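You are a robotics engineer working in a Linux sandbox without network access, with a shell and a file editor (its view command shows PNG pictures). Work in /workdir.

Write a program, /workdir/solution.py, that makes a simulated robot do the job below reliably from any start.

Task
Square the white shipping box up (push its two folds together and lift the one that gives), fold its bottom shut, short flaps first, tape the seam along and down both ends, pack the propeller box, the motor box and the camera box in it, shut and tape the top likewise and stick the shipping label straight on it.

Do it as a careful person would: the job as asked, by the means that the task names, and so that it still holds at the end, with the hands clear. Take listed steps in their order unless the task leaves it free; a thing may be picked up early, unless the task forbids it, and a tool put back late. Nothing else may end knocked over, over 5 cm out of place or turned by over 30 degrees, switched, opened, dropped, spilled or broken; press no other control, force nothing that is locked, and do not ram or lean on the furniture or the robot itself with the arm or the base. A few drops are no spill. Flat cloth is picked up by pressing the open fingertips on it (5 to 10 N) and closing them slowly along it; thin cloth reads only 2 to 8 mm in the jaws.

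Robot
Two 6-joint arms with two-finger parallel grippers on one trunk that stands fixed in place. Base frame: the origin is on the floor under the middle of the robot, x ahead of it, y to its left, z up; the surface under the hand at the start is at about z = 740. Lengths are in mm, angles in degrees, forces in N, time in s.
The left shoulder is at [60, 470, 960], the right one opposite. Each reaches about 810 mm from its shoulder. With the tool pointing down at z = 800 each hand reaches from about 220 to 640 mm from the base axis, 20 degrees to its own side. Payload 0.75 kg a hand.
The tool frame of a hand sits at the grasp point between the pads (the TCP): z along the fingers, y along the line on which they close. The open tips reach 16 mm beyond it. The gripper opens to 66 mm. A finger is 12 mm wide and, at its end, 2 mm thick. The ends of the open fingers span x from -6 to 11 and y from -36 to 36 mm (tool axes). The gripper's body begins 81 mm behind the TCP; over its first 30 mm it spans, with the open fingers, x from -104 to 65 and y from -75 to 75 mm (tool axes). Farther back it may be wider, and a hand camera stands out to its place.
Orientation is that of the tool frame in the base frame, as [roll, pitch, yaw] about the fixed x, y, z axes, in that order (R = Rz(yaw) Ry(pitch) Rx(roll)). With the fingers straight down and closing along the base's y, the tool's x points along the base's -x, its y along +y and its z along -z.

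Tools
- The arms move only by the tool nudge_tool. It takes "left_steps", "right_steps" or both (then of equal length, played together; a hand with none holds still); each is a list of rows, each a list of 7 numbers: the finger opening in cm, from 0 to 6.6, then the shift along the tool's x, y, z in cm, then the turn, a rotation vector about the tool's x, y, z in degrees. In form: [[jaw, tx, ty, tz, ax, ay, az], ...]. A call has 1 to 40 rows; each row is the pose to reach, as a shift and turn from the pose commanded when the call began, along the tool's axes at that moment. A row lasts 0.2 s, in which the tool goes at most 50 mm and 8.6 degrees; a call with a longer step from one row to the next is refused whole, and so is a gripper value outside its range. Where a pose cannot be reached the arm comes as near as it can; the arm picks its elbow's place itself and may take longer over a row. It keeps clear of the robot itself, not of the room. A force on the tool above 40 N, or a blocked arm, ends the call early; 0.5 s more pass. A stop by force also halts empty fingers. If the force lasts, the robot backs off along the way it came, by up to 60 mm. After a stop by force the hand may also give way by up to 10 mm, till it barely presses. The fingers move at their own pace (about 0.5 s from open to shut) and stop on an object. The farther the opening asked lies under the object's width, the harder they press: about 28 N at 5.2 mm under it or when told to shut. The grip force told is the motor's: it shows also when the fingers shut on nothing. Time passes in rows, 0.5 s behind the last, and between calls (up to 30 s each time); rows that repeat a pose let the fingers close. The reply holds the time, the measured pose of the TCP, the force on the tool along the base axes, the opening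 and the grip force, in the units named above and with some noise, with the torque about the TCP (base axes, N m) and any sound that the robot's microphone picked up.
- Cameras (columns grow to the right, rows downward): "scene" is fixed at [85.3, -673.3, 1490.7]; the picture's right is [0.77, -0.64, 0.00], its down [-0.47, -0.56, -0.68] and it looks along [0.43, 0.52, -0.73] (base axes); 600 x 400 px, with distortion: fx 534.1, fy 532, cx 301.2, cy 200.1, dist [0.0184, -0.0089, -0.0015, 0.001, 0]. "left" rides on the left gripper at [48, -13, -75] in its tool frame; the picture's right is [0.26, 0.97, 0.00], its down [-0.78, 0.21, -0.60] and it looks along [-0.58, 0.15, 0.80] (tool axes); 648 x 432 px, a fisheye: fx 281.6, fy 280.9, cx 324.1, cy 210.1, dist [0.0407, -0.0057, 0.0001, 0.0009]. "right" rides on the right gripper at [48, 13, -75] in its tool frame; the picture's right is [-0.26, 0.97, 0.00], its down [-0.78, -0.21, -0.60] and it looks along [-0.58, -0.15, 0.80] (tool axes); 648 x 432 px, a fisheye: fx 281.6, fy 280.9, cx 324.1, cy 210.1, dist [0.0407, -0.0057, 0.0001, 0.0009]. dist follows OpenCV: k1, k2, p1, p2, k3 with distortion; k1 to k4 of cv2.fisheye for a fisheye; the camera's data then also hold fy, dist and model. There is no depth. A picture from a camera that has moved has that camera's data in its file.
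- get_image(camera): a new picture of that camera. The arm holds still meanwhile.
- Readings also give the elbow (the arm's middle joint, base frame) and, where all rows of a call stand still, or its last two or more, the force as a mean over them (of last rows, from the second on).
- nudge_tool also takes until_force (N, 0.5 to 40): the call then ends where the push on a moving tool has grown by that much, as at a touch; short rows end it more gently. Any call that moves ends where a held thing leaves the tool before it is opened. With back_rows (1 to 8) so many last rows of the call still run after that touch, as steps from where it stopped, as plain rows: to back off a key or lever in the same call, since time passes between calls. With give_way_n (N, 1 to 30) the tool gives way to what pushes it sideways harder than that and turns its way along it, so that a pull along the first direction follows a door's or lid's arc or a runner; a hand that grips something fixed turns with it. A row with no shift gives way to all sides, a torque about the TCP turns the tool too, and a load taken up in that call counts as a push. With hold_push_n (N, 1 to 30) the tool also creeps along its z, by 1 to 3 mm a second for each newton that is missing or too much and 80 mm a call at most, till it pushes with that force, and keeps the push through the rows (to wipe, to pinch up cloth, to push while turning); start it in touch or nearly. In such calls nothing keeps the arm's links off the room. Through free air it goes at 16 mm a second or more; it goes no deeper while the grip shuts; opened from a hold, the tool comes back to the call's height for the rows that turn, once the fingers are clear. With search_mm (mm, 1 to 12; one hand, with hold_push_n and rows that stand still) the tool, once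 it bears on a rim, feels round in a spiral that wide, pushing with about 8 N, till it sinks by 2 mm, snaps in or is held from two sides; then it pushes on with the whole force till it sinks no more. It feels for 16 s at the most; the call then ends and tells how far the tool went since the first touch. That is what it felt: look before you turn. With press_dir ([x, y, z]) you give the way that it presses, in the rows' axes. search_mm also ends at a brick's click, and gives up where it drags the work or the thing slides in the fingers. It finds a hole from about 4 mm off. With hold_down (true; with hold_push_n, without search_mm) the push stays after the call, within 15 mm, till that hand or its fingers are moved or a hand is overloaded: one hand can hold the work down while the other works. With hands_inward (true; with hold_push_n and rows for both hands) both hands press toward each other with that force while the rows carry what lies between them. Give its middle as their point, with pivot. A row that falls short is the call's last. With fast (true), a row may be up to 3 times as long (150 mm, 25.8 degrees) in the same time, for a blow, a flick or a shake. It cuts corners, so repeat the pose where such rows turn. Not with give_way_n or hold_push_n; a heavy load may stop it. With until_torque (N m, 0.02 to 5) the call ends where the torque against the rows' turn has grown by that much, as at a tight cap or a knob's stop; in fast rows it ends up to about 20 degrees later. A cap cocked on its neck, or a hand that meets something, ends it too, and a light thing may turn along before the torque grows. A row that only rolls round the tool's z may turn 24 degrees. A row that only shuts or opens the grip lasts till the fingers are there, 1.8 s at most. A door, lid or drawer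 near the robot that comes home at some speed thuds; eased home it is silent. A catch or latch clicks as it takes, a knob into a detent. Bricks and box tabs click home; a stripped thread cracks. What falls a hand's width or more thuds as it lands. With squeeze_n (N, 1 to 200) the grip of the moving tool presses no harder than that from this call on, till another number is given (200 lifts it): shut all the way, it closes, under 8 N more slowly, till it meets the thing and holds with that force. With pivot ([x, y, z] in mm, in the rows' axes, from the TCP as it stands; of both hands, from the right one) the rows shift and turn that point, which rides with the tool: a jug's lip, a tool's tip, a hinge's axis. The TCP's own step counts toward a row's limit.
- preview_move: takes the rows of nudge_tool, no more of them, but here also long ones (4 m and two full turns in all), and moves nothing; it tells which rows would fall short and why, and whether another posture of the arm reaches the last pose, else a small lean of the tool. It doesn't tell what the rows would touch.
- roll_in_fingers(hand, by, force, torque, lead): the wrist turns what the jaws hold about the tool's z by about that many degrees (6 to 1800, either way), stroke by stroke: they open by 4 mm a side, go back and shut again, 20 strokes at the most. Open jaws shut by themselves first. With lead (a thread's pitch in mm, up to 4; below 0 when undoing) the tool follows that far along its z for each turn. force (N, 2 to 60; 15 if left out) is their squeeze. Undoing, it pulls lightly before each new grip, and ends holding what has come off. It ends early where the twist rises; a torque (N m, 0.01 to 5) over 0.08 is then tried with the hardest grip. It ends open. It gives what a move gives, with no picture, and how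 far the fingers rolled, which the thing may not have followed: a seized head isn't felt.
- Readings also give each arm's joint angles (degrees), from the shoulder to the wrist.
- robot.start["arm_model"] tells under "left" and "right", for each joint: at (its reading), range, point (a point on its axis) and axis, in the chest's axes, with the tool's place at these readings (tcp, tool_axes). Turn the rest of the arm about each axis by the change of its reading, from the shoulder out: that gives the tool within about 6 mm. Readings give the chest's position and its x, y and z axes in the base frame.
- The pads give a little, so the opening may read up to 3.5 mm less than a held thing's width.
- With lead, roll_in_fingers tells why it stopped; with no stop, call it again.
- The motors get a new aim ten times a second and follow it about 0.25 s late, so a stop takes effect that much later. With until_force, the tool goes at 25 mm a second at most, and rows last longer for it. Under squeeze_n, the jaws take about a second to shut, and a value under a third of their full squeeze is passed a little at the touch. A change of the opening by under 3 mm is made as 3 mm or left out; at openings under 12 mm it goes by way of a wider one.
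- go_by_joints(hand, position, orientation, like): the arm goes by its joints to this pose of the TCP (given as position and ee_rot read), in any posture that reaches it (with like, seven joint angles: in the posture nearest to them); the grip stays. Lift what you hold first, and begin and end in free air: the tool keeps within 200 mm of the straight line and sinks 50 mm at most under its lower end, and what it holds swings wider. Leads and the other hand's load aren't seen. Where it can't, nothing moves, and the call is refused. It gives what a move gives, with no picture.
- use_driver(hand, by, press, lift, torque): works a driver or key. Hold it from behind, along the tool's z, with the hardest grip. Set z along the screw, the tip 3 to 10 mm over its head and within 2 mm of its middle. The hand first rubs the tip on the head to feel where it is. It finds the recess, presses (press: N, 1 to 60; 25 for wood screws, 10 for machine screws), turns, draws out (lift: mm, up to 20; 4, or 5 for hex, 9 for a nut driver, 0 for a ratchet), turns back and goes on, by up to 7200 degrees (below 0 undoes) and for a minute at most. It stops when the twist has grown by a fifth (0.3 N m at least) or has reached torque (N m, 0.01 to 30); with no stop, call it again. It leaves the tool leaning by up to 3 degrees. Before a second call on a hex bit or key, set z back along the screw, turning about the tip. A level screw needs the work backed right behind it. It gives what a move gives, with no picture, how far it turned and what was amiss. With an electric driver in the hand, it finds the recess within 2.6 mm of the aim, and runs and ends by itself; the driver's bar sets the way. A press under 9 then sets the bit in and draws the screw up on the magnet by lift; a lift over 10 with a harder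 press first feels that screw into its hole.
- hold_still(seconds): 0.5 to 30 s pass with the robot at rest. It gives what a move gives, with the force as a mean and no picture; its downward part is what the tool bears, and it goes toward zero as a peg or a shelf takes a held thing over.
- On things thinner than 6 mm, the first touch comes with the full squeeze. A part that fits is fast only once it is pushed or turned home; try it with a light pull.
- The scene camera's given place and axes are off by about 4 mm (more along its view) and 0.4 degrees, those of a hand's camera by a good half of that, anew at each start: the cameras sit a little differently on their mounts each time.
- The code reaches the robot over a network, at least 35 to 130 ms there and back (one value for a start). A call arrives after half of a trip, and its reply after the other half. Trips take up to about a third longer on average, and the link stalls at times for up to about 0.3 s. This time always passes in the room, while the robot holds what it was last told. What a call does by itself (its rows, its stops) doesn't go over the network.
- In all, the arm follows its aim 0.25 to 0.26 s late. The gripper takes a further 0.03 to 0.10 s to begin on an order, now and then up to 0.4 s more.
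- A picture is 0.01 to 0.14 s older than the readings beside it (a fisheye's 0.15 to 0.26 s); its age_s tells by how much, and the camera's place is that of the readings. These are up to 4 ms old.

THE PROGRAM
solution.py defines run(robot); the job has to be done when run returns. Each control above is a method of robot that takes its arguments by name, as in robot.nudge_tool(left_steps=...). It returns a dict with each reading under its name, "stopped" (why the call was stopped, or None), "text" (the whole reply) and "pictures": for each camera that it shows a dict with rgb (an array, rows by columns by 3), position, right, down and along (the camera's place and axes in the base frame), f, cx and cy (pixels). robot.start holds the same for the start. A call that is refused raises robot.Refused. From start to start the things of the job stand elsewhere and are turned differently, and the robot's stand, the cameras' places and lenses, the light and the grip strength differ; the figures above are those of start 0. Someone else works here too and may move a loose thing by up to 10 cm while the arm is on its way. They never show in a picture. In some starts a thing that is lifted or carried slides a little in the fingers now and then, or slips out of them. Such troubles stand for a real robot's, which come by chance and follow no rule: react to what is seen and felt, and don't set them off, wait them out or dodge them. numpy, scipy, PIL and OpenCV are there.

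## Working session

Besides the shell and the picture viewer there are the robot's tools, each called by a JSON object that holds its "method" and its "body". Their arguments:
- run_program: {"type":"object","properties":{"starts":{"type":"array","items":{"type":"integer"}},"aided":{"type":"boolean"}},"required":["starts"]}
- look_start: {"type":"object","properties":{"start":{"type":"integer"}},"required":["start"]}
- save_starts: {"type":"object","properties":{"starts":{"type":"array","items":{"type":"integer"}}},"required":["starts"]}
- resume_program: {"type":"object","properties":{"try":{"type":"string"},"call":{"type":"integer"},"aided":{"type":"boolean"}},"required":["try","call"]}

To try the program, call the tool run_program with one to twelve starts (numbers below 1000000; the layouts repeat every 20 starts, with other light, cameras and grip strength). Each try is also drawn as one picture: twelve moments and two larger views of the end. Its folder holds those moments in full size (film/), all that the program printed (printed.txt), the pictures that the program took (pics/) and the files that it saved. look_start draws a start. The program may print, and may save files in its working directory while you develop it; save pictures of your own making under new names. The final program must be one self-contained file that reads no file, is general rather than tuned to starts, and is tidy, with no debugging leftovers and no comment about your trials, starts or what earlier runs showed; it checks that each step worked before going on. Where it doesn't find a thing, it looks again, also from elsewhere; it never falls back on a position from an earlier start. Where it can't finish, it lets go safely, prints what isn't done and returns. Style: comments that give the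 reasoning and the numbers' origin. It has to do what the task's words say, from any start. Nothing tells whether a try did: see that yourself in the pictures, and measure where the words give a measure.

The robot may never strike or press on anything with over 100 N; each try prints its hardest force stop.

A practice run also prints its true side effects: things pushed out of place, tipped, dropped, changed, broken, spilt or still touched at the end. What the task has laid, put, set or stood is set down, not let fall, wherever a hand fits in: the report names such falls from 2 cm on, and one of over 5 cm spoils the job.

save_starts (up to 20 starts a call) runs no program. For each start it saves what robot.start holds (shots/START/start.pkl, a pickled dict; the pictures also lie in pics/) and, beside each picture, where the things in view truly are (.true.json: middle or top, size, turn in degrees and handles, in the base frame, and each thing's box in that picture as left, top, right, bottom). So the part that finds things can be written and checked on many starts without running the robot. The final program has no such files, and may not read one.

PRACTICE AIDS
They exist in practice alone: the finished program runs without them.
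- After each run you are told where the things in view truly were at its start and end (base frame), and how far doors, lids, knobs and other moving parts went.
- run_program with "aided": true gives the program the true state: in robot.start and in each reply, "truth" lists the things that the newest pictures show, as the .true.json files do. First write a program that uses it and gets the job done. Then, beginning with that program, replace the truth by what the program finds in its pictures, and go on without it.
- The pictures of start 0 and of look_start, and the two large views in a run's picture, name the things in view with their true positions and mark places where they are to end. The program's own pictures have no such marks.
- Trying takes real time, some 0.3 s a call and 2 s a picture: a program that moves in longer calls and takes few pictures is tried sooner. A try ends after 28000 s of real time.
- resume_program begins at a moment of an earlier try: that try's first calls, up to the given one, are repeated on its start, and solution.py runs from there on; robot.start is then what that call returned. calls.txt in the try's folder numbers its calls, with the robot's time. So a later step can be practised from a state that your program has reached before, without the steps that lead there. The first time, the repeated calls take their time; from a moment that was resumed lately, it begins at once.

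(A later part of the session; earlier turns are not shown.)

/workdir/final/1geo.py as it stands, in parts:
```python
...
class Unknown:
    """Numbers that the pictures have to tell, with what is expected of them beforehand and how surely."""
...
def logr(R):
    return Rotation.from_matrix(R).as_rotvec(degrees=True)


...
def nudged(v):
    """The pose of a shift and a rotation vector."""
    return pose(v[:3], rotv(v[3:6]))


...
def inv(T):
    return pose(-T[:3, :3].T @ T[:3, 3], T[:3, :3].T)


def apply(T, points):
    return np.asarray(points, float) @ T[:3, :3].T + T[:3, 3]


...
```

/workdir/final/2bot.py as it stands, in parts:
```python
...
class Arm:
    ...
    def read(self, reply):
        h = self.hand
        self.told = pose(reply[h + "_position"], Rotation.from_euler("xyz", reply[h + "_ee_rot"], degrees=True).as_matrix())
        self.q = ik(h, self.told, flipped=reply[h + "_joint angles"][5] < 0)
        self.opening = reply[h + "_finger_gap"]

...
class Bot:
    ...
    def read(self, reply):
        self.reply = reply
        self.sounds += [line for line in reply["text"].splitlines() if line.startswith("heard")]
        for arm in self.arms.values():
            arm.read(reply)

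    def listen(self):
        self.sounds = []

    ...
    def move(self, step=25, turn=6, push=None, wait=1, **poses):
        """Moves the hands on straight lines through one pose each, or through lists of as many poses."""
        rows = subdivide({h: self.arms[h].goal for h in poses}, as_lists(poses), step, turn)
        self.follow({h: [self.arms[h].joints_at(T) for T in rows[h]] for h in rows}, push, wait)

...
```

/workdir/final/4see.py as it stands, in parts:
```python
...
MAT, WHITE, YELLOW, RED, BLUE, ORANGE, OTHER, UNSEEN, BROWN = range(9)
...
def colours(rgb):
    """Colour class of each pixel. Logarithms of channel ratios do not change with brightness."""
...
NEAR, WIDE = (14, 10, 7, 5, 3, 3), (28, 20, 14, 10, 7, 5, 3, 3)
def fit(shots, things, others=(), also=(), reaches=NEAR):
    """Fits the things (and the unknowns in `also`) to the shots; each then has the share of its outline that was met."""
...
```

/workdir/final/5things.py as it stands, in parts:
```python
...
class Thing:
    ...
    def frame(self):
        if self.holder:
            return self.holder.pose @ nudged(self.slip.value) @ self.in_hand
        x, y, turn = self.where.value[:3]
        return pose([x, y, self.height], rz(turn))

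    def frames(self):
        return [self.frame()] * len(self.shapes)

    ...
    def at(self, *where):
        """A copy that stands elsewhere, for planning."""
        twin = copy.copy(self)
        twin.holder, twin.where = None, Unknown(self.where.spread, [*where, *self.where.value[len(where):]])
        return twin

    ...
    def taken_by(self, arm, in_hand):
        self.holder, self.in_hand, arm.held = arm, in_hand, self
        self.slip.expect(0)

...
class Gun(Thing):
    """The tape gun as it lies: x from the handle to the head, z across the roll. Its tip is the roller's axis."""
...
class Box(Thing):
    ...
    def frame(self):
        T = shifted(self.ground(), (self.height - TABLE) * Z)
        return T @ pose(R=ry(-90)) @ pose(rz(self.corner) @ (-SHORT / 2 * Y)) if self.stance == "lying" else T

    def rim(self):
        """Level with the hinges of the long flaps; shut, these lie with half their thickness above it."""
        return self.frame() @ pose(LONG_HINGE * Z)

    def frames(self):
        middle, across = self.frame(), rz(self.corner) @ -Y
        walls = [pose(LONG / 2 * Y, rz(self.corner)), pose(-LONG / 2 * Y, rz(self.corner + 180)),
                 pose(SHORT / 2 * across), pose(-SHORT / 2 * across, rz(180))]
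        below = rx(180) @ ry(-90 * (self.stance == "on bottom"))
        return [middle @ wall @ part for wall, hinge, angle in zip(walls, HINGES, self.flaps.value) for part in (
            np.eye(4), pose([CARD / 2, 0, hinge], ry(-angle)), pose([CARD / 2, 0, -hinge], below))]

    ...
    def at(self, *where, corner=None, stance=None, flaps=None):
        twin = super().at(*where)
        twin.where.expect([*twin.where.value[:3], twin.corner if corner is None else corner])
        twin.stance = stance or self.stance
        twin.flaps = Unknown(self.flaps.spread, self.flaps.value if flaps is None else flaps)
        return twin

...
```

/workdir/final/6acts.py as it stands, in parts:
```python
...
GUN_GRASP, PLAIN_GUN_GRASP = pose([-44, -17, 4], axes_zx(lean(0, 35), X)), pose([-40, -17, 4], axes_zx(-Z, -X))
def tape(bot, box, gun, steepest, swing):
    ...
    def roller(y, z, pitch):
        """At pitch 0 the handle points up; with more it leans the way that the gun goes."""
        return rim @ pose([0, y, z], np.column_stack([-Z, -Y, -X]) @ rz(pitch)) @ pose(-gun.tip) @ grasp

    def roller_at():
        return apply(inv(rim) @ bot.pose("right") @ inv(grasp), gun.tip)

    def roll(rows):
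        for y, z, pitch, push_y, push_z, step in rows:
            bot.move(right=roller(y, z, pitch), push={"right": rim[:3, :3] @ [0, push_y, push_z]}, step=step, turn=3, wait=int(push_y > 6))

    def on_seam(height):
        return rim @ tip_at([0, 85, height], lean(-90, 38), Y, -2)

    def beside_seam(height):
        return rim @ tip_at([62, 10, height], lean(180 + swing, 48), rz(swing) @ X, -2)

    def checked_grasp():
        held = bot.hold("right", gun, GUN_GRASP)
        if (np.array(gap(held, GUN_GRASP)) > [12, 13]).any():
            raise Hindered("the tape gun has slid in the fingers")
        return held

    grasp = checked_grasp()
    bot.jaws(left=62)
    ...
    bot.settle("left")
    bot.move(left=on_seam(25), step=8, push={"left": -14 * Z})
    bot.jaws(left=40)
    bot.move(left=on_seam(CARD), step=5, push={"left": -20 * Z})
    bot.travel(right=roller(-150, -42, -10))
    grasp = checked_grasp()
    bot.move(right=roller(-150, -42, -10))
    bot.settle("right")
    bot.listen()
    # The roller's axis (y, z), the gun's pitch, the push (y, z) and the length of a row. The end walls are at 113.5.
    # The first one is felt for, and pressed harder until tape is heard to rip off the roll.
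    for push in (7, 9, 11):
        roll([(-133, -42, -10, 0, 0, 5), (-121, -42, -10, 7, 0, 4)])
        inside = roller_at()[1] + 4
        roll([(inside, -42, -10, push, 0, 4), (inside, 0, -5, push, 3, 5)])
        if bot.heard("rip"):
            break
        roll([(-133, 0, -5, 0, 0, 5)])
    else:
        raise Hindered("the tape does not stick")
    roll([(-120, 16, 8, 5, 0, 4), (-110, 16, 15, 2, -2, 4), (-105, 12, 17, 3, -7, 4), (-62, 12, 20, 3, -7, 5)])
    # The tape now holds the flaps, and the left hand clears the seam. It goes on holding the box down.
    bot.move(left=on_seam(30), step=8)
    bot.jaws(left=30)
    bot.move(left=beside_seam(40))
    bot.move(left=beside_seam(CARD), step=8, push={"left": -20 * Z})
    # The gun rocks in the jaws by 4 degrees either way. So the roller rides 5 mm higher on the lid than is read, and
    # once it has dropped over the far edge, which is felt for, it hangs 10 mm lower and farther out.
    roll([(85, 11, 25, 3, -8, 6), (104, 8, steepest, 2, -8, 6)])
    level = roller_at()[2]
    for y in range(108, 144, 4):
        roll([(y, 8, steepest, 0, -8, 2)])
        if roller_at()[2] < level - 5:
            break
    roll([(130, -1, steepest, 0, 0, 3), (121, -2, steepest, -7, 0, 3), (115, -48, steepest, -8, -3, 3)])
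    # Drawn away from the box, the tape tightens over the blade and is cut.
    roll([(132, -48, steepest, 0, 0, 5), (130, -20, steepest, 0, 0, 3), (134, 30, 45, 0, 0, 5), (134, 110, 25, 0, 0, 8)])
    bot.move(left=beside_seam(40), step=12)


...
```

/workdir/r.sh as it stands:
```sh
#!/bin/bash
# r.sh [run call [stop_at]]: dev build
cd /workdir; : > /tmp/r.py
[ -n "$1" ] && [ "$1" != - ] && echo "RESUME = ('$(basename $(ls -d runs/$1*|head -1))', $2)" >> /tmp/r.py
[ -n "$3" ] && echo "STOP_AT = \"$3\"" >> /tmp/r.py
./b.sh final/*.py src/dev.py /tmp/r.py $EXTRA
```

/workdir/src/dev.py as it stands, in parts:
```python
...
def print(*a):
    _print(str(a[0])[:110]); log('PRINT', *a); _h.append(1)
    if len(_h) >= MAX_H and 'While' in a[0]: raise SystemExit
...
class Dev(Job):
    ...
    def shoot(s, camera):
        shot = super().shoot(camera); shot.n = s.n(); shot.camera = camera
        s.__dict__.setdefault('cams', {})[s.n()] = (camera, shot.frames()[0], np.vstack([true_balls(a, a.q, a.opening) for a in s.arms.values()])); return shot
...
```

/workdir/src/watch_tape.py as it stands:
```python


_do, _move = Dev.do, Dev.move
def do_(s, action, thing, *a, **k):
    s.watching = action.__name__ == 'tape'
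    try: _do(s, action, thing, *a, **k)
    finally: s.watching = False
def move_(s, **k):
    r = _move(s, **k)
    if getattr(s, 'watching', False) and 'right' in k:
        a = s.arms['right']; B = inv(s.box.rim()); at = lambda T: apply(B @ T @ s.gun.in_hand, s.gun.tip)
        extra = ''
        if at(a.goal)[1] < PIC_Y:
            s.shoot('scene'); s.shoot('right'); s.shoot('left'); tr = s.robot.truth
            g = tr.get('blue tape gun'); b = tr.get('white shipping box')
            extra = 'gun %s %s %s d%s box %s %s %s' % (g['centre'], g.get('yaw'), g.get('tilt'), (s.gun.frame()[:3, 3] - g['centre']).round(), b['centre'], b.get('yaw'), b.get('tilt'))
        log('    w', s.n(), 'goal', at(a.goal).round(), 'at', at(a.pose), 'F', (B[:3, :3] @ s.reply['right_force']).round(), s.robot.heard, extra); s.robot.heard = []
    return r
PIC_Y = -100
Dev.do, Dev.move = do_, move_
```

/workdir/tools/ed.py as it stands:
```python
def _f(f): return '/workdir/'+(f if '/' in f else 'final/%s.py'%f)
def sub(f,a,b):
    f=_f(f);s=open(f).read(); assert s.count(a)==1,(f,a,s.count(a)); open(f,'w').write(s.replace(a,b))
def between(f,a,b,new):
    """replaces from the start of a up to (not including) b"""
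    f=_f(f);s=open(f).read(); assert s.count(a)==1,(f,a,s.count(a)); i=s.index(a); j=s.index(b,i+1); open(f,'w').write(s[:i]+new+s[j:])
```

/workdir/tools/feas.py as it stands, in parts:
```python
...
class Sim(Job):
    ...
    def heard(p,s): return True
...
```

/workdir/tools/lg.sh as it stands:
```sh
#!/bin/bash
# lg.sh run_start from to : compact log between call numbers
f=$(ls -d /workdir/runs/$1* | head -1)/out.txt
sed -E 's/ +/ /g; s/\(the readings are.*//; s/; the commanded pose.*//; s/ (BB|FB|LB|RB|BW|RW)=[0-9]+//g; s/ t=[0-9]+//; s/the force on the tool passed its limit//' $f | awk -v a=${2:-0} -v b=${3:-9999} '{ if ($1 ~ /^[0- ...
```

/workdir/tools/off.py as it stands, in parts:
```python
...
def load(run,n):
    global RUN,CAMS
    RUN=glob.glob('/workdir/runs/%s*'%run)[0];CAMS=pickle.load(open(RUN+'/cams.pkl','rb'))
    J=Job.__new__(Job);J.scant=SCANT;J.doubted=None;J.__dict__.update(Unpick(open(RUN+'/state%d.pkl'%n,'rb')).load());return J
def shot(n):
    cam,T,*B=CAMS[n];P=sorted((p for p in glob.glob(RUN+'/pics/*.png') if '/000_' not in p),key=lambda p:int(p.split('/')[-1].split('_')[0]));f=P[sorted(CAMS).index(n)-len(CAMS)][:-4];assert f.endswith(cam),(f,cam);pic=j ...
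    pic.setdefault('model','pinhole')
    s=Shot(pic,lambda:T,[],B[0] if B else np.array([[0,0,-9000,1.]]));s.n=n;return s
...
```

```bash
cd /workdir; W=200 tools/lg.sh 104_start44 556 700; cat > /tmp/h.py <<'E'
exec(open('/workdir/tools/off.py').read())
import types,re
J=load('103_start44',273); RUN='/workdir/runs/104_start44'; CAMS=pickle.load(open(RUN+'/cams.pkl','rb'))
last=np.zeros(6)
for l in open(RUN+'/out.txt'):
    m=re.match(r' +w (\d+) goal (\[.*?\]) at (\[.*?\])',l)
    if not m: continue
    n=int(m[1])-1
    if n>410 and n<500: continue
    s=shot(n); s.kind=colours(s.rgb); arm=types.SimpleNamespace(pose=s.frames()[0]@inv(J.mounts['right']@nudged(J.seats['right'].value)))
    g=Gun('g'); g.slip=Unknown([6,1.5,6,6,8,6]); g.taken_by(arm,inv(GUN_GRASP))
    type(g).shapes=property(lambda self:[(self.hub,BLUE)])
    g.slip.value[:]=last; fit([s],[g],reaches=WIDE); last=g.slip.value.copy()
    D=GUN_GRASP@nudged(g.slip.value)@g.in_hand
    print(n+1,m[2],m[3],'%.2f'%g.met,'grasp',apply(D,GUN_GRASP[:3,3])-GUN_GRASP[:3,3],'rot',logr(D[:3,:3]),'tip',apply(D,g.tip)-g.tip)
E
python3 /tmp/h.py | sed -E 's/ +/ /g'
```

```text
 557 put tape g room 49 ()
 573 look on flaps [376.8 -64.3 54.5 87.4] fl [90. 90. 90. 89.] met 0.78 | off [-1.5 3.3 -0.5] yaw -36.0 tilt 90 LW=87
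 tape ############... ............... ##################################### facing 0.67 -0.47
 share (5, 2, 8) 14 0.00
STEP 583 tape the bottom cpu=8
 583 pick tape g room 40 ()
 600 tape shippi room 27 (55, 0)
 w 618 goal [ -0. -150. -42.] at [ 0.8 -149.5 -40.5] F [ 1. 1. -9.] [] gun [559.0, -195.0, 1006.0] 144.0 90 d[ 1. 1. -4.] box [332.0, -131.0, 866.0] -36.0 90
 w 627 goal [ 0. -133. -42.] at [ -0.8 -134.7 -43.3] F [ 12. -10. -3.] [] gun [546.0, -187.0, 1003.0] 145.0 90 d[ 0. 1. -3.] box [332.0, -131.0, 866.0] -36.0 90
 w 631 goal [ -0. -121. -42.] at [ -0. -120.3 -43. ] F [ 11. -13. -4.] ['628:rip'] gun [536.0, -179.0, 1004.0] 145.0 90 d[-2. 2. -4.] box [332.0, -131.0, 866.0] -36.0 90
 w 635 goal [ 0. -116. -42.] at [ -1.1 -114.7 -44. ] F [ 11. -13. -4.] [] gun [533.0, -178.0, 1003.0] 146.0 90 d[-3. 3. -4.] box [332.0, -131.0, 866.0] -36.0 90
 w 639 goal [ -0. -116. -0.] at [ 2.3 -113.6 2.9] F [ 3. -6. -10.] ['636:rip'] gun [523.0, -169.0, 1056.0] -5.0 91 d[-2. 3. -4.] box [332.0, -131.0, 866.0] -36.0 90
 w 643 goal [ -0. -120. 16.] at [ 2.6 -106. 17.3] F [13. -6. 0.] [] gun [492.0, -146.0, 1076.0] -34.0 90 d[ 1. 0. -0.] box [332.0, -131.0, 866.0] -36.0 90
 w 647 goal [ 0. -110. 16.] at [ 1.8 -104.7 17.4] F [13. -3. 3.] ['644:rip'] gun [475.0, -135.0, 1080.0] -36.0 90 d[ 1. 1. -1.] box [332.0, -131.0, 866.0] -36.0 90
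 w 651 goal [ 0. -105. 12.] at [ 2.5 -100.8 17.4] F [ 9. -4. 7.] [] gun [466.0, -129.0, 1080.0] -35.0 90 d[1. 0. 0.] box [332.0, -131.0, 866.0] -36.0 90
 w 655 goal [ 0. -62. 12.] at [ 1.3 -59. 17.8] F [10. -2. 5.] ['652:rip'] gun [425.0, -100.0, 1080.0] -35.0 90 d[ 1. -0. 1.] box [332.0, -131.0, 866.0] -36.0 90
 w 662 goal [ 0. 85. 11.] at [ 0.9 84.9 18.3] F [-8. -6. 2.] ['656:rip', '659:rip, rip, rip, rip'] gun [296.0, -8.0, 1080.0] -35.0 90 d[ 1. -0. 1.] box [333.0, -130.0, 866.0] -36.0 90
 w 666 goal [ 0. 104. 8.] at [ -2.2 104.5 7.7] F [-9. -9. 0.] ['663:rip'] gun [223.0, 43.0, 1046.0] -36.0 90 d[ 0. 1. -1.] box [333.0, -130.0, 866.0] -36.0 90
 w 670 goal [ -0. 108. 8.] at [ -2.1 104.6 7.5] F [-8. -9. 1.] [] gun [223.0, 44.0, 1046.0] -36.0 90 d[ 0. 1. -2.] box [333.0, -130.0, 866.0] -36.0 90
 w 674 goal [ -0. 112. 8.] at [ -1.7 107.5 7.6] F [ -8. -10. 0.] [] gun [220.0, 46.0, 1046.0] -36.0 90 d[ 1. 1. -2.] box [333.0, -130.0, 866.0] -36.0 90
 w 678 goal [ 0. 116. 8.] at [ -1.9 112.3 7.5] F [-8. -9. -0.] [] gun [216.0, 49.0, 1045.0] -37.0 90 d[ 1. 0. -1.] box [333.0, -130.0, 866.0] -36.0 90
 w 682 goal [ 0. 120. 8.] at [ -1.2 116.8 7.5] F [ -8. -10. -0.] [] gun [213.0, 52.0, 1045.0] -37.0 89 d[ 1. 0. -1.] box [333.0, -130.0, 866.0] -36.0 90
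 w 686 goal [ -0. 124. 8.] at [ -4.2 127.4 -4.5] F [-5. -7. -4.] [] gun [206.0, 54.0, 1031.0] -38.0 89 d[1. 1. 4.] box [333.0, -130.0, 866.0] -36.0 90
 w 690 goal [ 0. 130. -1.] at [ -2.8 129.9 -3.8] F [-10. -10. -6.] [] gun [203.0, 57.0, 1030.0] -37.0 90 d[1. 1. 4.] box [333.0, -130.0, 866.0] -36.0 90
 w 694 goal [ -0. 121. -2.] at [ -0.5 113.9 -5.5] F [11. 14. -5.] [] gun [218.0, 50.0, 1028.0] -38.0 90 d[0. 1. 5.] box [333.0, -130.0, 866.0] -36.0 90
 w 698 goal [ 0. 115. -48.] at [ -2.2 108.5 -54.8] F [1. 5. 1.] [] gun [222.0, 45.0, 977.0] -39.0 90 d[1. 1. 7.] box [333.0, -130.0, 866.0] -36.0 90
 w 702 goal [ -0. 132. -48.] at [ -2.6 130.4 -50.5] F [-8. -9. -2.] [] gun [202.0, 58.0, 980.0] -38.0 90 d[1. 0. 7.] box [333.0, -130.0, 866.0] -36.0 90
 w 706 goal [ 0. 130. -20.] at [ -1.6 128.5 -24.3] F [ 1. 2. -10.] [] gun [204.0, 57.0, 1007.0] -37.0 90 d[1. 0. 7.] box [333.0, -130.0, 866.0] -36.0 90
 w 710 goal [ 0. 134. 30.] at [ -1.7 133.7 27.4] F [ 2. 2. -9.] [] gun [217.0, 48.0, 1072.0] -38.0 90 d[ 2. -1. 6.] box [333.0, -130.0, 866.0] -36.0 90
 w 714 goal [ 0. 134. 110.] at [ -0.6 134.9 108.1] F [ 1. 2. -9.] ['711:snap'] gun [255.0, 21.0, 1166.0] -39.0 89 d[ 3. -1. 5.] box [333.0, -130.0, 866.0] -36.0 90
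309 [ -0. -150. -42.] [ -1.8 -147.4 -45.3] 0.84 grasp [-1. 0.1 -1.2] rot [-0.7 1.1 1.9] tip [-0. 6. -4.3]
317 [ -0. -133. -42.] [ 1.1 -133.8 -42.7] 0.84 grasp [-1. 0.1 -1.2] rot [-0.8 1. 1.8] tip [-0.1 5.9 -4.1]
321 [ -0. -121. -42.] [ 1.4 -120.3 -42.8] 0.82 grasp [-0.3 0.3 -1.7] rot [0.1 1.1 5.5] tip [ 2.1 18. -5.1]
325 [ 0. -116. -42.] [ 1.9 -115.5 -42.7] 0.82 grasp [-0.2 0.4 -1.7] rot [0.2 0.9 6.9] tip [ 2.6 22.4 -4.8]
329 [ 0. -116. 0.] [ 2. -113.2 3.4] 0.88 grasp [-0.2 0.4 -1.6] rot [0.1 0.8 7.5] tip [ 2.8 24.3 -4.1]
333 [ 0. -120. 16.] [ 2.7 -106.8 17. ] 0.81 grasp [ 1.3 0.1 -1.3] rot [-0.2 1. 2.2] tip [ 2.4 7.1 -4.3]
337 [ 0. -110. 16.] [ 1.8 -105.1 17.2] 0.81 grasp [ 1.3 0.1 -1.3] rot [-0.3 0.9 1.9] tip [ 2.3 6.2 -4. ]
341 [ 0. -105. 12.] [ 3.5 -101.2 17.6] 0.85 grasp [ 1.2 0.2 -1.2] rot [-0.4 0.8 1.8] tip [ 2.1 6. -3.6]
345 [ 0. -62. 12.] [ 3.4 -59.4 17.7] 0.82 grasp [ 1.3 0. -1.4] rot [-0.3 0.8 2.2] tip [ 2.5 6.9 -3.7]
352 [ 0. 85. 11.] [ 3.1 86.2 18. ] 0.81 grasp [ 0.8 0.2 -1.1] rot [-0.6 0.7 2.7] tip [ 2.2 8.8 -2.9]
356 [ 0. 104. 8.] [ -0.4 104.9 8.6] 0.82 grasp [ 0.4 0.2 -1.4] rot [-0.6 0.8 6.1] tip [ 3. 19.4 -3.8]
360 [ -0. 108. 8.] [ -0.3 106.2 8.9] 0.82 grasp [ 0.3 0.2 -1.4] rot [-0.6 0.9 6. ] tip [ 2.9 19.4 -3.9]
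364 [ -0. 112. 8.] [ -0.6 109.5 8.7] 0.84 grasp [ 0.4 0.1 -1.4] rot [-0.6 0.9 6.1] tip [ 3. 19.5 -3.8]
368 [ 0. 116. 8.] [ 0.1 113.1 8.5] 0.81 grasp [ 0.4 0.2 -1.6] rot [-0.7 0.6 6.1] tip [ 3.1 19.6 -3.1]
372 [ -0. 120. 8.] [ -0.7 116.8 8.4] 0.82 grasp [ 0.3 0.4 -1.5] rot [-0.8 0.6 6. ] tip [ 2.9 19.4 -2.9]
376 [ 0. 124. 8.] [ -3.8 129.3 -5.1] 0.85 grasp [ 1.3 -0. -1.2] rot [-0. 0.5 0.3] tip [ 1.4 0.8 -2.8]
380 [ -0. 130. -1.] [ -0.4 130.1 -2. ] 0.83 grasp [ 1.3 0.1 -1.2] rot [-0.1 0.5 0.1] tip [ 1.3 0.5 -2.8]
384 [ -0. 121. -2.] [ 1.3 115.6 -3.7] 0.86 grasp [ 1.7 -0.1 -1.3] rot [-0.1 0.6 -1. ] tip [ 1. -3.2 -3.1]
388 [ -0. 115. -48.] [ -1. 109.5 -52.9] 0.82 grasp [ 2.1 -0.3 -1.1] rot [-0.1 0.2 -3.6] tip [ -0.5 -11.5 -1.8]
392 [ 0. 132. -48.] [ 0.4 131.6 -50.5] 0.82 grasp [ 2.6 -0.1 -1.7] rot [ 0.4 0.5 -3.4] tip [ 0.1 -10.8 -3.4]
396 [ 0. 130. -20.] [ 0.9 130.4 -22. ] 0.84 grasp [ 2.5 -0.1 -1.6] rot [ 0.4 0.3 -3.5] tip [ 0. -11. -2.9]
400 [ 0. 134. 30.] [ 0.4 135.5 28.4] 0.82 grasp [ 2.3 -0.1 -1.4] rot [ 0.3 0.2 -3.5] tip [ -0.2 -11.3 -2.2]
404 [ 0. 134. 110.] [ -0.3 134. 109.2] 0.80 grasp [ 2.7 0.2 -1.3] rot [-0. 0.1 -0.8] tip [ 2.2 -2.4 -1.6]
501 [ 0. -62. 12.] [ 1.9 -57.5 17.7] 0.80 grasp [ 1.3 0.2 -1.2] rot [-0.5 0.9 1.8] tip [ 2.3 6. -3.8]
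508 [ 0. 85. 11.] [ 1.8 88. 18.9] 0.84 grasp [ 1.7 0.2 -1.8] rot [-0.3 0.8 2.4] tip [ 2.9 7.7 -4.1]
512 [ -0. 104. 8.] [ -1.2 106. 10.3] 0.86 grasp [ 0.8 0.2 -1.5] rot [-0.4 0.8 5.4] tip [ 3.2 17.5 -3.7]
516 [ -0. 108. 8.] [ -0.8 106.4 10.1] 0.85 grasp [ 0.8 0.3 -1.5] rot [-0.4 0.7 5.4] tip [ 3.3 17.6 -3.6]
520 [ 0. 112. 8.] [ -0.7 110. 10. ] 0.83 grasp [ 0.7 0.2 -1.3] rot [-0.5 0.7 5.5] tip [ 3.2 17.7 -3.4]
524 [ 0. 116. 8.] [ -0.4 113.5 9.7] 0.86 grasp [ 0.7 0.2 -1.4] rot [-0.8 0.4 5.5] tip [ 3.2 17.7 -2.2]
528 [ -0. 120. 8.] [ -3.7 125.9 -1.7] 0.83 grasp [ 1.7 0. -1.2] rot [-0.8 0.4 0.2] tip [ 1.8 0.7 -2.1]
532 [ -0. 130. -1.] [ -0.7 131.8 -2.1] 0.83 grasp [ 1.7 0. -1.2] rot [-0.7 0.5 0.2] tip [ 1.8 0.7 -2.4]
536 [ 0. 121. -2.] [ 1.1 114.9 -1.6] 0.84 grasp [ 2.1 0.2 -1.5] rot [-0.6 0.3 -1.1] tip [ 1.4 -3.3 -2.1]
540 [ -0. 115. -48.] [ -1. 109.2 -51.4] 0.81 grasp [ 2.5 -0.1 -1.3] rot [-0.2 -0.1 -3.4] tip [ 0.2 -10.6 -0.9]
544 [ -0. 132. -48.] [ -0.2 133.1 -48.9] 0.84 grasp [ 2.5 -0.1 -1.3] rot [-0.3 -0.2 -3.5] tip [ 0. -11.1 -0.3]
548 [ -0. 130. -20.] [ -0.2 130.4 -21.8] 0.84 grasp [ 2.6 -0.1 -1.4] rot [-0. -0.1 -3.3] tip [ 0.3 -10.6 -1.1]
552 [ 0. 134. 30.] [ 0.3 134.8 29.5] 0.82 grasp [ 2.7 -0. -0.8] rot [-0.9 -0.4 -1.4] tip [ 1.8 -4.5 1. ]
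556 [ 0. 134. 110.] [ -0.4 133.4 110. ] 0.84 grasp [ 3.1 0. -1.3] rot [-0.5 -0.2 -1.1] tip [ 2.4 -3.4 -0.2]
618 [ -0. -150. -42.] [ 0.8 -149.5 -40.5] 0.86 grasp [ 0. 0. -1.] rot [-0.6 1.4 2. ] tip [ 1. 6.3 -5.3]
627 [ 0. -133. -42.] [ -0.8 -134.7 -43.3] 0.86 grasp [ 0. 0. -1.1] rot [-0.6 1.4 2. ] tip [ 1. 6.4 -5.3]
631 [ -0. -121. -42.] [ -0. -120.3 -43. ] 0.81 grasp [ 0.4 0.4 -1.1] rot [0.1 1.4 5.9] tip [ 2.9 19.2 -5.6]
635 [ 0. -116. -42.] [ -1.1 -114.7 -44. ] 0.86 grasp [ 0.4 0.4 -0.8] rot [0. 1.3 7.5] tip [ 3.3 24.3 -4.9]
639 [ -0. -116. -0.] [ 2.3 -113.6 2.9] 0.85 grasp [ 0.4 0.5 -0.8] rot [0. 1.2 7.8] tip [ 3.4 25.3 -4.8]
643 [ -0. -120. 16.] [ 2.6 -106. 17.3] 0.82 grasp [ 2.3 0.1 -1.1] rot [-0.2 1.1 2.2] tip [ 3.4 7.2 -4.4]
647 [ 0. -110. 16.] [ 1.8 -104.7 17.4] 0.85 grasp [ 2.3 0.3 -1.2] rot [-0.2 1. 1.8] tip [ 3.2 6. -4.2]
651 [ 0. -105. 12.] [ 2.5 -100.8 17.4] 0.85 grasp [ 2.2 0.2 -1. ] rot [-0.4 0.8 1.8] tip [ 3.1 5.8 -3.4]
655 [ 0. -62. 12.] [ 1.3 -59. 17.8] 0.85 grasp [ 2. 0.2 -0.8] rot [-0.5 0.8 1.8] tip [ 3. 5.9 -3. ]
662 [ 0. 85. 11.] [ 0.9 84.9 18.3] 0.82 grasp [ 1.9 0.3 -0.9] rot [-0.4 0.8 2.7] tip [ 3.3 8.9 -3.1]
666 [ 0. 104. 8.] [ -2.2 104.5 7.7] 0.83 grasp [ 1.1 0.3 -0.9] rot [-0.2 1.1 6.3] tip [ 3.8 20.5 -4.3]
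670 [ -0. 108. 8.] [ -2.1 104.6 7.5] 0.82 grasp [ 0.9 0.5 -0.8] rot [-0.2 1. 6.1] tip [ 3.5 19.9 -4. ]
674 [ -0. 112. 8.] [ -1.7 107.5 7.6] 0.86 grasp [ 0.9 0.4 -0.7] rot [-0.3 1. 6.2] tip [ 3.5 20.1 -3.9]
678 [ 0. 116. 8.] [ -1.9 112.3 7.5] 0.84 grasp [ 1.1 0.4 -0.9] rot [-0.2 1. 6.3] tip [ 3.7 20.5 -3.9]
682 [ 0. 120. 8.] [ -1.2 116.8 7.5] 0.85 grasp [ 1.1 0.2 -0.9] rot [-0.5 0.6 6.5] tip [ 3.8 20.8 -2.7]
686 [ -0. 124. 8.] [ -4.2 127.4 -4.5] 0.80 grasp [ 2.1 0.1 -0.9] rot [0.1 0.7 0.2] tip [ 2.1 0.6 -3. ]
690 [ 0. 130. -1.] [ -2.8 129.9 -3.8] 0.80 grasp [ 2.3 0. -1.2] rot [0.2 0.7 0.4] tip [ 2.5 1.2 -3.7]
694 [ -0. 121. -2.] [ -0.5 113.9 -5.5] 0.84 grasp [ 2.2 0.2 -0.8] rot [-0.3 0.7 -1.1] tip [ 1.4 -3.4 -2.9]
698 [ 0. 115. -48.] [ -2.2 108.5 -54.8] 0.82 grasp [ 2.5 -0.2 -0.4] rot [-0.1 0.4 -3.4] tip [ 0.1 -10.9 -1.6]
702 [ -0. 132. -48.] [ -2.6 130.4 -50.5] 0.82 grasp [ 3. -0.1 -1.1] rot [ 0.3 0.5 -3.2] tip [ 0.7 -10.1 -2.7]
706 [ 0. 130. -20.] [ -1.6 128.5 -24.3] 0.82 grasp [ 2.8 -0.2 -0.8] rot [ 0.2 0.5 -3.2] tip [ 0.6 -10.2 -2.4]
710 [ 0. 134. 30.] [ -1.7 133.7 27.4] 0.80 grasp [ 2.9 -0.1 -0.9] rot [ 0.3 0.5 -3.2] tip [ 0.6 -10.1 -2.5]
714 [ 0. 134. 110.] [ -0.6 134.9 108.1] 0.80 grasp [ 3.1 -0.1 -1.1] rot [ 0.4 0.2 -2.4] tip [ 1.4 -7.8 -2. ]
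```

```bash
cd /workdir; W=200 tools/lg.sh 104_start44 714 1200 | grep -v "^ w" | head -40; tail -n +715 runs/104_start44/calls.txt | head -5
```

```text
 715 put tape g room 49 ()
 call 718 STOP stopped in row 7 (right hand): the held thing left the tool
PRINT While trying to tape the bottom: the tape gun has left the fingers.
 726 look on flaps [379.3 -67. 54.4 87.3] fl [90. 90. 90. 89.] met 0.79 | off [-1.1 2.7 -0.5] yaw -36.0 tilt 90 LW=87
 tape ###########+... ............... ##################################### facing 0.67 -0.47
 share (5, 2, 8) 14 0.00
STEP 776 tape the bottom cpu=14
 776 pick tape g room 37 ()
PRINT While trying to tape the bottom: the tape gun has been moved.
 788 look on flaps [379.3 -66.9 54.4 87.4] fl [90. 90. 90. 89.] met -1.00 | off [-1.2 2.8 -0.5] yaw -36.0 tilt 90 LW=87
 793 look tape gun [ 396.3 -546.9 769. ] 33.0 met -1.00 | off [ 5.3 -1.9 2. ] yaw 48.0 tilt 176
 tape ###########+... ............... ##################################### facing 0.67 -0.47
 share (5, 2, 8) 14 0.00
STEP 803 tape the bottom cpu=16
 803 pick tape g room 23 ()
PRINT While trying to tape the bottom: the tape gun has been moved.
 815 look on flaps [379.5 -67. 54.4 87.3] fl [89. 90. 90. 89.] met -1.00 | off [-0.9 2.7 -0.5] yaw -36.0 tilt 90 LW=87
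 tape ############... ............... ##################################### facing 0.67 -0.47
 share (5, 2, 8) 14 0.00
STEP 865 tape the bottom cpu=19
 865 pick tape g room 23 ()
PRINT While trying to tape the bottom: the tape gun has been moved.
 877 look on flaps [379.4 -66.9 54.4 87.4] fl [89. 90. 90. 89.] met -1.00 | off [-1.1 2.7 -0.5] yaw -36.0 tilt 90 LW=87
 tape ############... ............... ##################################### facing 0.67 -0.47
 share (5, 2, 8) 14 0.00
STEP 927 tape the bottom cpu=23
 927 pick tape g room 23 ()
PRINT While trying to tape the bottom: the tape gun has been moved.
 939 look on flaps [379.5 -67.1 54.4 87.3] fl [89. 90. 90. 89.] met -1.00 | off [-1. 2.6 -0.5] yaw -36.0 tilt 90 LW=87
 tape ############... ............... ##################################### facing 0.67 -0.47
 share (5, 2, 8) 14 0.00
STEP 989 tape the bottom cpu=26
 989 pick tape g room 23 ()
PRINT While trying to tape the bottom: the tape gun has been moved.
 1001 look on flaps [379.4 -67. 54.4 87.4] fl [89. 90. 90. 89.] met -1.00 | off [-1.1 2.7 -0.5] yaw -36.0 tilt 90 LW=87
 tape ############... ............... ##################################### facing 0.67 -0.47
 share (5, 2, 8) 14 0.00
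PRINT Giving up: could not tape the bottom. Not done: tape the bottom; turn the box over; bend the long top flaps out; pack the propeller box; pack the motor box; pack the camera box; fold the top's s
END 1053 cpu=30
715 942.1 s nudge_tool
716 942.2 s get_image
717 951.3 s nudge_tool
718 953.7 s nudge_tool
719 954.5 s go_by_joints
```

View /workdir/runs/104_start44/film.png

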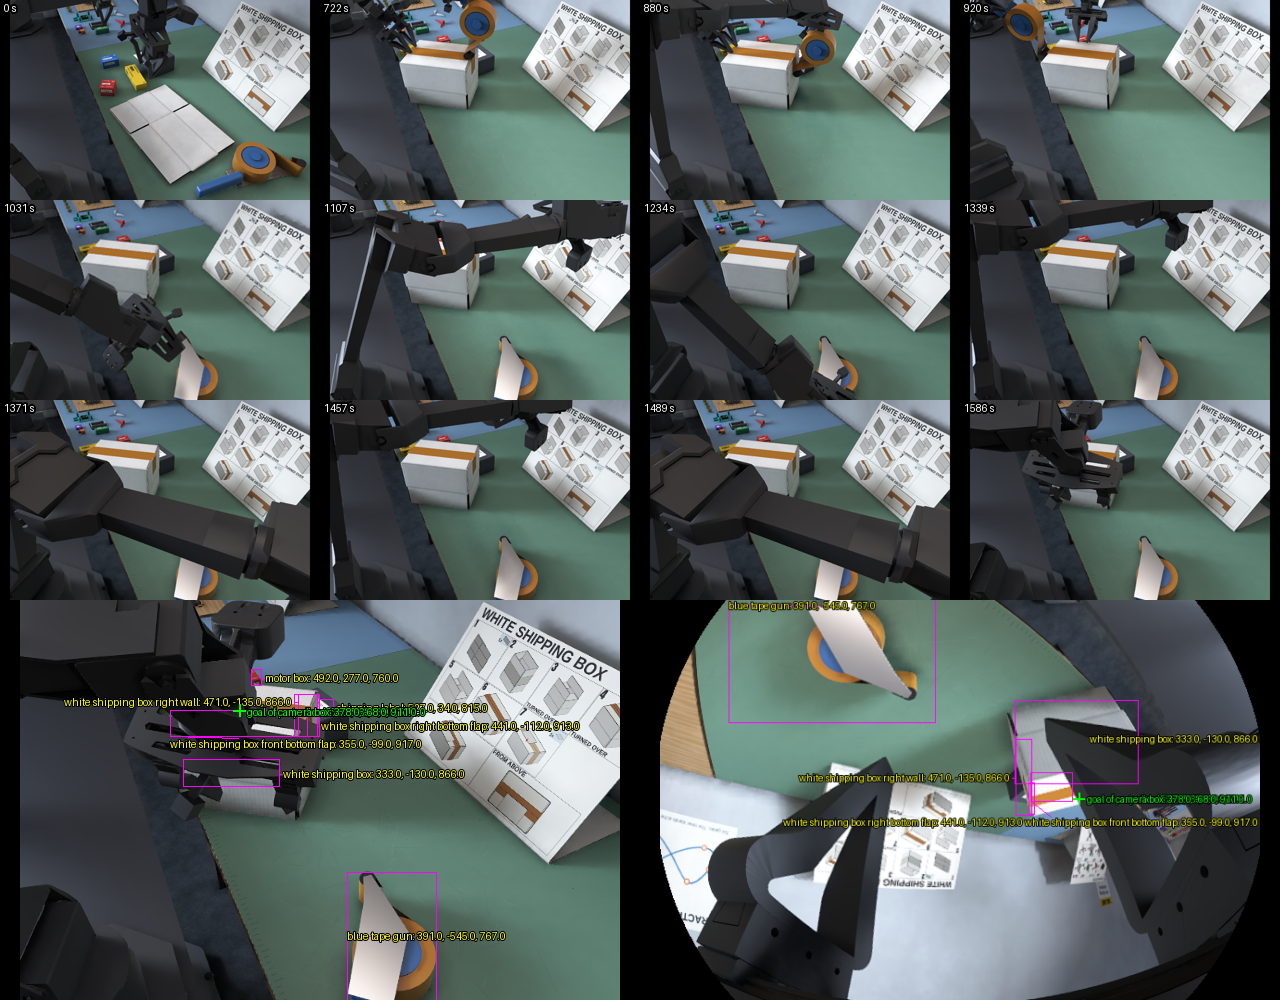

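```bash
cd /workdir; cat final/3plan.py
```

```text
# ---------------------------------------------------------------------------------------------------------------
# Keeping clear. Things are blocks, the arms and what they hold are balls (x, y, z, radius).


def block(centre, size, R=None):
    return pose(centre, R), np.asarray(size, float) / 2


def moved(T, balls):
    return np.column_stack([apply(T, balls[:, :3]), balls[:, 3]])


def fill(blocks):
    """Balls that fill the blocks."""
    balls = []
    for T, half in blocks:
        r = half.min()
        spots = [np.linspace(r - h, h - r, int(np.ceil((h - r) / max(r, 19))) + 1) for h in half]
        balls += [[*apply(T, p), 1.15 * r] for p in itertools.product(*spots)]
    return np.array(balls)


class Space:
    def __init__(self, blocks):
        back = np.array([inv(T)[:3] for T, _ in blocks])
        self.axes, self.origins = back[:, :, :3].reshape(-1, 3), back[:, :, 3].reshape(-1, 1)
        self.halves = np.array([half for _, half in blocks]).reshape(-1, 1)

    def gap(self, balls):
        """Least distance of the balls from the blocks; below zero where they overlap."""
        out = (np.abs(self.axes @ balls[:, :3].T + self.origins) - self.halves).reshape(-1, 3, len(balls))
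        distance = np.sqrt((np.maximum(out, 0) ** 2).sum(axis=1)) + np.minimum(out.max(axis=1), 0)
        return (distance - balls[:, 3]).min()


# The robot's plate, which overhangs the table, and the mast on it; and the feet of the arms.
BODY = Space([block([-115, 0, 783], [600, 1400, 100]), block([-260, 0, 1300], [150, 200, 1000])])
FEET = Space([block(SHOULDER[h] - 50 * Z, [150, 150, 200]) for h in HANDS])
# In tool axes: the jaws' rail, their motor, the camera, the counterweight on the other side, the wrist; one finger.
HAND_BALLS = np.array([(0, y, -89, 24) for y in range(-56, 57, 28)] + [
    (-13, 0, -122, 35), (55, 13, -82, 18), (55, -13, -82, 18), (-50, 0, -120, 25), (-97, -22, -118, 30),
    (-97, 22, -118, 30), (-5, 0, -165, 38), (0, 0, -205, 38)], float)
FINGER_BALLS = np.array([(3, 2, 11, 5), (2, 5, -2, 9), (1, 9, -22, 16), (0, 13, -48, 25)], float)
LINK_RADIUS, LINK_BALLS, REACH = 36.0, 11, 603.0


def arm_balls(hand, q, opening, load=None):
    """Balls on upper arm and forearm, then on the hand's body, then on the fingers and on the load (in tool axes)."""
    T, points, _ = chain(hand, q)
    along = np.linspace(0, 1, 7)[:, None]
    links = np.vstack([points[1] + along[2:] * (points[2] - points[1]), points[2] + along[1:] * (points[3] - points[2])])
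    finger = FINGER_BALLS + [0, opening / 2, 0, 0]
    local = np.vstack([HAND_BALLS, finger, finger * [1, -1, 1, 1]] + ([] if load is None else [load]))
    return np.vstack([np.column_stack([links, np.full(LINK_BALLS, LINK_RADIUS)]), moved(T, local)])


def true_balls(arm, q, opening, load=None):
    return moved(arm.foot(), arm_balls(arm.hand, q + arm.errors.value[:6], opening, load))


def apart(ours, theirs):
    return (np.linalg.norm(ours[:, None, :3] - theirs[:, :3], axis=2) - ours[:, 3:] - theirs[:, 3]).min()


def body_gap(arm, q, opening, balls):
    """The robot keeps clear of its body by its readings, so that has to hold both as read and in truth."""
    true = min(BODY.gap(balls), FEET.gap(balls[LINK_BALLS:]))
    return min(true, BODY.gap(arm_balls(arm.hand, q, opening))) if true < 50 else true


class Cramped(Exception):
    """A rehearsed action has too little room."""


class Rehearsal:
    """Takes the same orders as the real bot but moves nothing: it finds the least room (mm) that an action would have."""

    def __init__(self, arms, space, need):
        self.arms, self.space, self.need, self.room = arms, space, need, np.inf
        self.jaw, self.load = {h: OPEN for h in HANDS}, {h: None for h in HANDS}
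        self.at, self.q, self.balls, self.swept = {}, {}, {}, []

    def limit(self, room):
        self.room = min(self.room, room)
        if self.room <= self.need:
            raise Cramped

    def travel(self, **poses):
        for h, T in poses.items():
            arm = self.arms[h]
            q = arm.joints_at(T)
            stretch = REACH - np.linalg.norm(T[:3, 3] - HAND * T[:3, 2] - SHOULDER[h])
            # A degree of a joint's range counts as 3 mm; the elbow's lower end is taken care of by the stretch.
            # A nearly straight wrist is to be avoided, but it still works.
            self.limit(min(stretch, 3 * (Q_MAX - q).min(), 3 * np.delete(q - Q_MIN, [2, 4]).min(), np.interp(q[4], [0, 8, 108], [-7, 0, 300])))
            balls = true_balls(arm, q, self.jaw[h], self.load[h])
            body = balls[:LINK_BALLS + len(HAND_BALLS)]
            # The balls stand out beyond the parts by some 5 mm, and fingers and load may well touch the table.
            self.limit(5 + min(self.space.gap(balls), body_gap(arm, q, self.jaw[h], balls), (body[:, 2] - body[:, 3]).min() - TABLE + 10))
            self.at[h], self.q[h], self.balls[h] = T, q, balls
            self.swept.append(balls)
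        if len(self.balls) == 2:
            self.limit(10 + apart(*self.balls.values()))

    def arrive(self, thing, **poses):
        self.travel(**poses)

    def pose(self, hand):
        return self.at[hand]

    def move(self, step=None, turn=None, push=None, wait=None, **poses):
        paths = as_lists(poses)
        if self.at.keys() >= paths.keys():
            paths = subdivide(self.at, paths, 50, 25)
        count = len(next(iter(paths.values())))
        for k in range(count):
            now, before = {h: path[k] for h, path in paths.items()}, dict(self.q)
            if k == count - 1 or any(h not in self.at or max(np.array(gap(self.at[h], T)) / [25, 15]) > 1 for h, T in now.items()):
                self.travel(**now)
                # A wrist that whirls round passes its singularity or the end of its range.
                self.limit(min(90 - np.abs(self.q[h] - before.get(h, self.q[h])).max() for h in now))

    def jaws(self, **openings):
        self.jaw.update(openings)

    grip = jaws

    def hold(self, hand, thing, grasp):
        grasp = inv(thing.in_hand) if thing.holder else grasp
        self.load[hand] = moved(inv(grasp), thing.own_balls)
        return grasp

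    def release(self, hand):
        self.load[hand] = None

    def sweep(self, balls):
        """Takes in the room that the moving box needs. Flat, it passes under the robot's plate."""
        self.limit(min(self.space.gap(balls), BODY.gap(np.vstack([balls[balls[:, 2] > TABLE + 25], [500, 0, 0, 0]]))))
        self.swept.append(balls + [0, 0, 0, 8])

    def settle(self, *hands, tolerance=None):
        pass

    def listen(self):
        pass

    def heard(self, sound):
        return True


class Mover(Bot):
    """Adds free travel that keeps clear of the things, of the robot's body and of the other arm."""

    def __init__(self, robot):
        super().__init__(robot)
        self.things, self.fixed = [], []
        self.chance = np.random.default_rng(0)

    def space(self, without=(), also=()):
        things = [thing for thing in self.things if thing not in without and not thing.holder]
        return Space(self.fixed + [b for thing in [*things, *also] for b in thing.blocks()])

    def pose(self, hand):
        return self.arms[hand].pose

    def load(self, hand):
        held = self.arms[hand].held
        return moved(held.in_hand, held.own_balls) if held else None

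    def balls(self, hand):
        arm = self.arms[hand]
        return true_balls(arm, arm.q, arm.opening, self.load(hand))

    def release(self, hand):
        self.arms[hand].held.set_free()

    def sweep(self, balls):
        """Only a rehearsal needs to know."""

    def rehearse(self, space, need, action, *arguments):
        """Rehearses an action, and breaks off where it has no more room than `need`."""
        rehearsal = Rehearsal(self.arms, space, need)
        try:
            action(rehearsal, *arguments)
        except Cramped:
            pass
        return rehearsal

    def route(self, hand, goal, margin=22.0):
        """Waypoints in joint space. Near its ends a route need be no clearer than the ends are; in a strait the margin shrinks."""
        arm, space, load = self.arms[hand], self.space(), self.load(hand)
        start, opening, theirs = arm.q, arm.opening, self.balls(other(hand))
        weights = vec(1, 1, 0.8, 0.35, 0.4, 0.25)

        def length(dq):
            return np.abs(dq * weights).sum(axis=-1)

        def lever(q):
            """With this lever (mm) the load's weight would turn it between the pads."""
            if not arm.held:
                return 0
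            return abs(np.cross(apply(arm.held.in_hand, arm.held.middle) - [3.5, 0, 6], fk(hand, q)[2, :3])[1])

        # The weakest grip bears the tape gun on a lever of 45 mm.
        longest = max(40, lever(start), lever(goal)) + 1

        def gaps(q):
            balls = true_balls(arm, q, opening, load)
            return vec(space.gap(balls), (balls[:, 2] - balls[:, 3]).min() - TABLE, body_gap(arm, q, opening, balls),
                       apart(balls, theirs) - 12, 99 * (lever(q) < longest))

        ends = [(q, gaps(q) - 1.5) for q in (start, goal)]

        def free(a, b):
            n = int(length(b - a) / 2) + 1
            for k in sorted(range(1, n + 1), key=lambda k: k * 0.618 % 1):
                q = a + (b - a) * k / n
                if (gaps(q) < np.minimum(margin, np.min([there + 1.2 * length(q - end) for end, there in ends], axis=0))).any():
                    return False
            return True

        if free(start, goal):
            return [start, goal]
        # Two trees grow toward each other from both ends (RRT-Connect); then the path is cut short.
        low = np.maximum(np.minimum(start, goal) - vec(30, 45, 45, 40, 40, 25), Q_MIN)
        high = np.minimum(np.maximum(start, goal) + vec(30, 15, 45, 40, 40, 25), Q_MAX)
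        trees = [[[start]], [[goal]]]
        for count in range(1500):
            grow, meet = trees[count % 2], trees[1 - count % 2]
            sample = self.chance.uniform(low, high)
            near = grow[length(np.array([branch[-1] for branch in grow]) - sample).argmin()]
            new = near[-1] + min(1, self.chance.uniform(3, 40) / length(near[-1] - sample)) * (sample - near[-1])
            if not free(near[-1], new):
                continue
            grow.append(near + [new])
            mate = meet[length(np.array([branch[-1] for branch in meet]) - new).argmin()]
            if free(new, mate[-1]):
                path = (grow[-1] + mate[::-1])[::-1 if count % 2 else 1]
                for _ in range(30):
                    i, j = sorted(self.chance.choice(len(path) - 1, 2, replace=False))
                    a, b = (path[k] + self.chance.uniform() * (path[k + 1] - path[k]) for k in (i, j))
                    if free(a, b):
                        path = path[:i + 1] + [a, b] + path[j + 1:]
                return path
        if margin > 10:
            return self.route(hand, goal, margin - 7)
        raise Hindered(f"no free way for the {hand} arm")

    def travel(self, **poses):
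        """Takes the hands to these poses, first the one that the other would not stand in the way of.

        Jaws that are to close do so beforehand, those that are to open afterwards.
        """
        openings = {h: self.arms[h].jaw for h in poses}
        self.grip(**{h: min(opening, self.arms[h].jaw_sent) for h, opening in openings.items()})
        goals = {h: self.arms[h].joints_at(T) for h, T in poses.items()}
        order = sorted(poses, key=lambda h: -apart(true_balls(self.arms[h], goals[h], OPEN, self.load(h)), self.balls(other(h))))
        for h in order:
            arm, path = self.arms[h], self.route(h, goals[h])
            fine = [a + (b - a) * s for a, b in zip(path, path[1:]) for s in np.linspace(0, 1, int(2 * np.abs(b - a).max()) + 2)[1:]]
            step, turn = (25, 5) if arm.held else (40, 7.5)
            rows = [arm.q]
            for q, after in zip(fine, fine[1:]):
                far, turned = gap(fk(h, rows[-1]), fk(h, after))
                if far > step or turned > turn or np.abs(after - rows[-1]).max() > 9:
                    rows.append(q)
            arm.trim = np.zeros(6)
            self.follow({h: rows[1:] + [goals[h]]})
        self.grip(**openings)
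```

```bash
cd /workdir; python3 - <<'E'
exec(open('/workdir/tools/ed.py').read())
s=open('/workdir/final/6acts.py').read()
a=s.index("    bot.listen()\n    # The roller's axis"); b=s.index("    roll([(-120, 16, 8, 5, 0, 4)")
s=s[:a]+"    along_wall(-1, (-42, -10), (0, -5))\n"+s[b:]
s=s.replace('''    def roll(rows):
        for y, z, pitch, push_y, push_z, step in rows:
            bot.move(right=roller(y, z, pitch), push={"right": rim[:3, :3] @ [0, push_y, push_z]}, step=step, turn=3, wait=int(push_y > 6))
''','''    def roll(rows):
        """Each row holds the roller's axis (y, z), the gun's pitch, the push (y, z) and the length of a step."""
        for y, z, pitch, push_y, push_z, step in rows:
            bot.move(right=roller(y, z, pitch), push={"right": rim[:3, :3] @ [0, push_y, push_z]}, step=step, turn=3, wait=int(abs(push_y) > 6))

    def along_wall(side, first, last):
        """Feels for an end wall and rolls along it, harder each time until tape is heard to rip off the roll."""
        for push in (7, 9, 11):
            roll([(side * 132, *first, 0, 0, 4), (side * 121, *first, -side * 7, 0, 4)])
            inside = roller_at()[1] - side * 5
            roll([(inside, *first, -side * push, 0, 4)])
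            bot.listen()
            roll([(inside, *last, -side * push, -side * 3, 4)])
            if bot.heard("rip"):
                return
            roll([(side * 132, *last, 0, 0, 5)])
''')
s=s.replace('''    roll([(130, -1, steepest, 0, 0, 3), (121, -2, steepest, -7, 0, 3), (115, -48, steepest, -8, -3, 3)])
''','''    along_wall(1, (-2, steepest), (-48, steepest))
''')
open('/workdir/final/6acts.py','w').write(s)
s=open('/workdir/src/watch_tape.py').read()
s=s.replace("s.robot.heard, extra)","'gap %.1f %.0fN'%(s.reply['right_finger_gap'],s.reply['right_grip_force']), s.robot.heard, extra)")
s=s.replace('''            s.shoot('scene'); s.shoot('right'); s.shoot('left'); tr = s.robot.truth
            g = tr.get('blue tape gun'); b = tr.get('white shipping box')
            extra = 'gun %s %s %s d%s box %s %s %s' % (g['centre'], g.get('yaw'), g.get('tilt'), (s.gun.frame()[:3, 3] - g['centre']).round(), b['centre'], b.get('yaw'), b.get('tilt'))
''','''            shot = s.shoot('right'); g = copy.copy(s.gun); g.slip = Unknown([6, 1.5, 6, 6, 8, 6], s.__dict__.get('last_slip', np.zeros(6))); fit([shot], [g], reaches=WIDE); s.last_slip = g.slip.value.copy()
            D = GUN_GRASP @ nudged(g.slip.value) @ g.in_hand
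            extra = 'true %s slid %s rot %s' % (apply(B @ g.frame(), g.tip)[1:], (apply(D, GUN_GRASP[:3, 3]) - GUN_GRASP[:3, 3])[::2], logr(D[:3, :3])[1:])
''').replace("at(a.goal).round(), 'at', at(a.pose), 'F', (B[:3, :3] @ s.reply['right_force']).round(),","at(a.goal).round()[1:], 'at', at(a.pose)[1:],")
open('/workdir/src/watch_tape.py','w').write(s)
E
echo "PIC_Y=200" > /tmp/y.py; EXTRA="src/watch_tape.py /tmp/y.py" ./r.sh 103_start44 273 "turn the box over"
```

```text
built 2439
```

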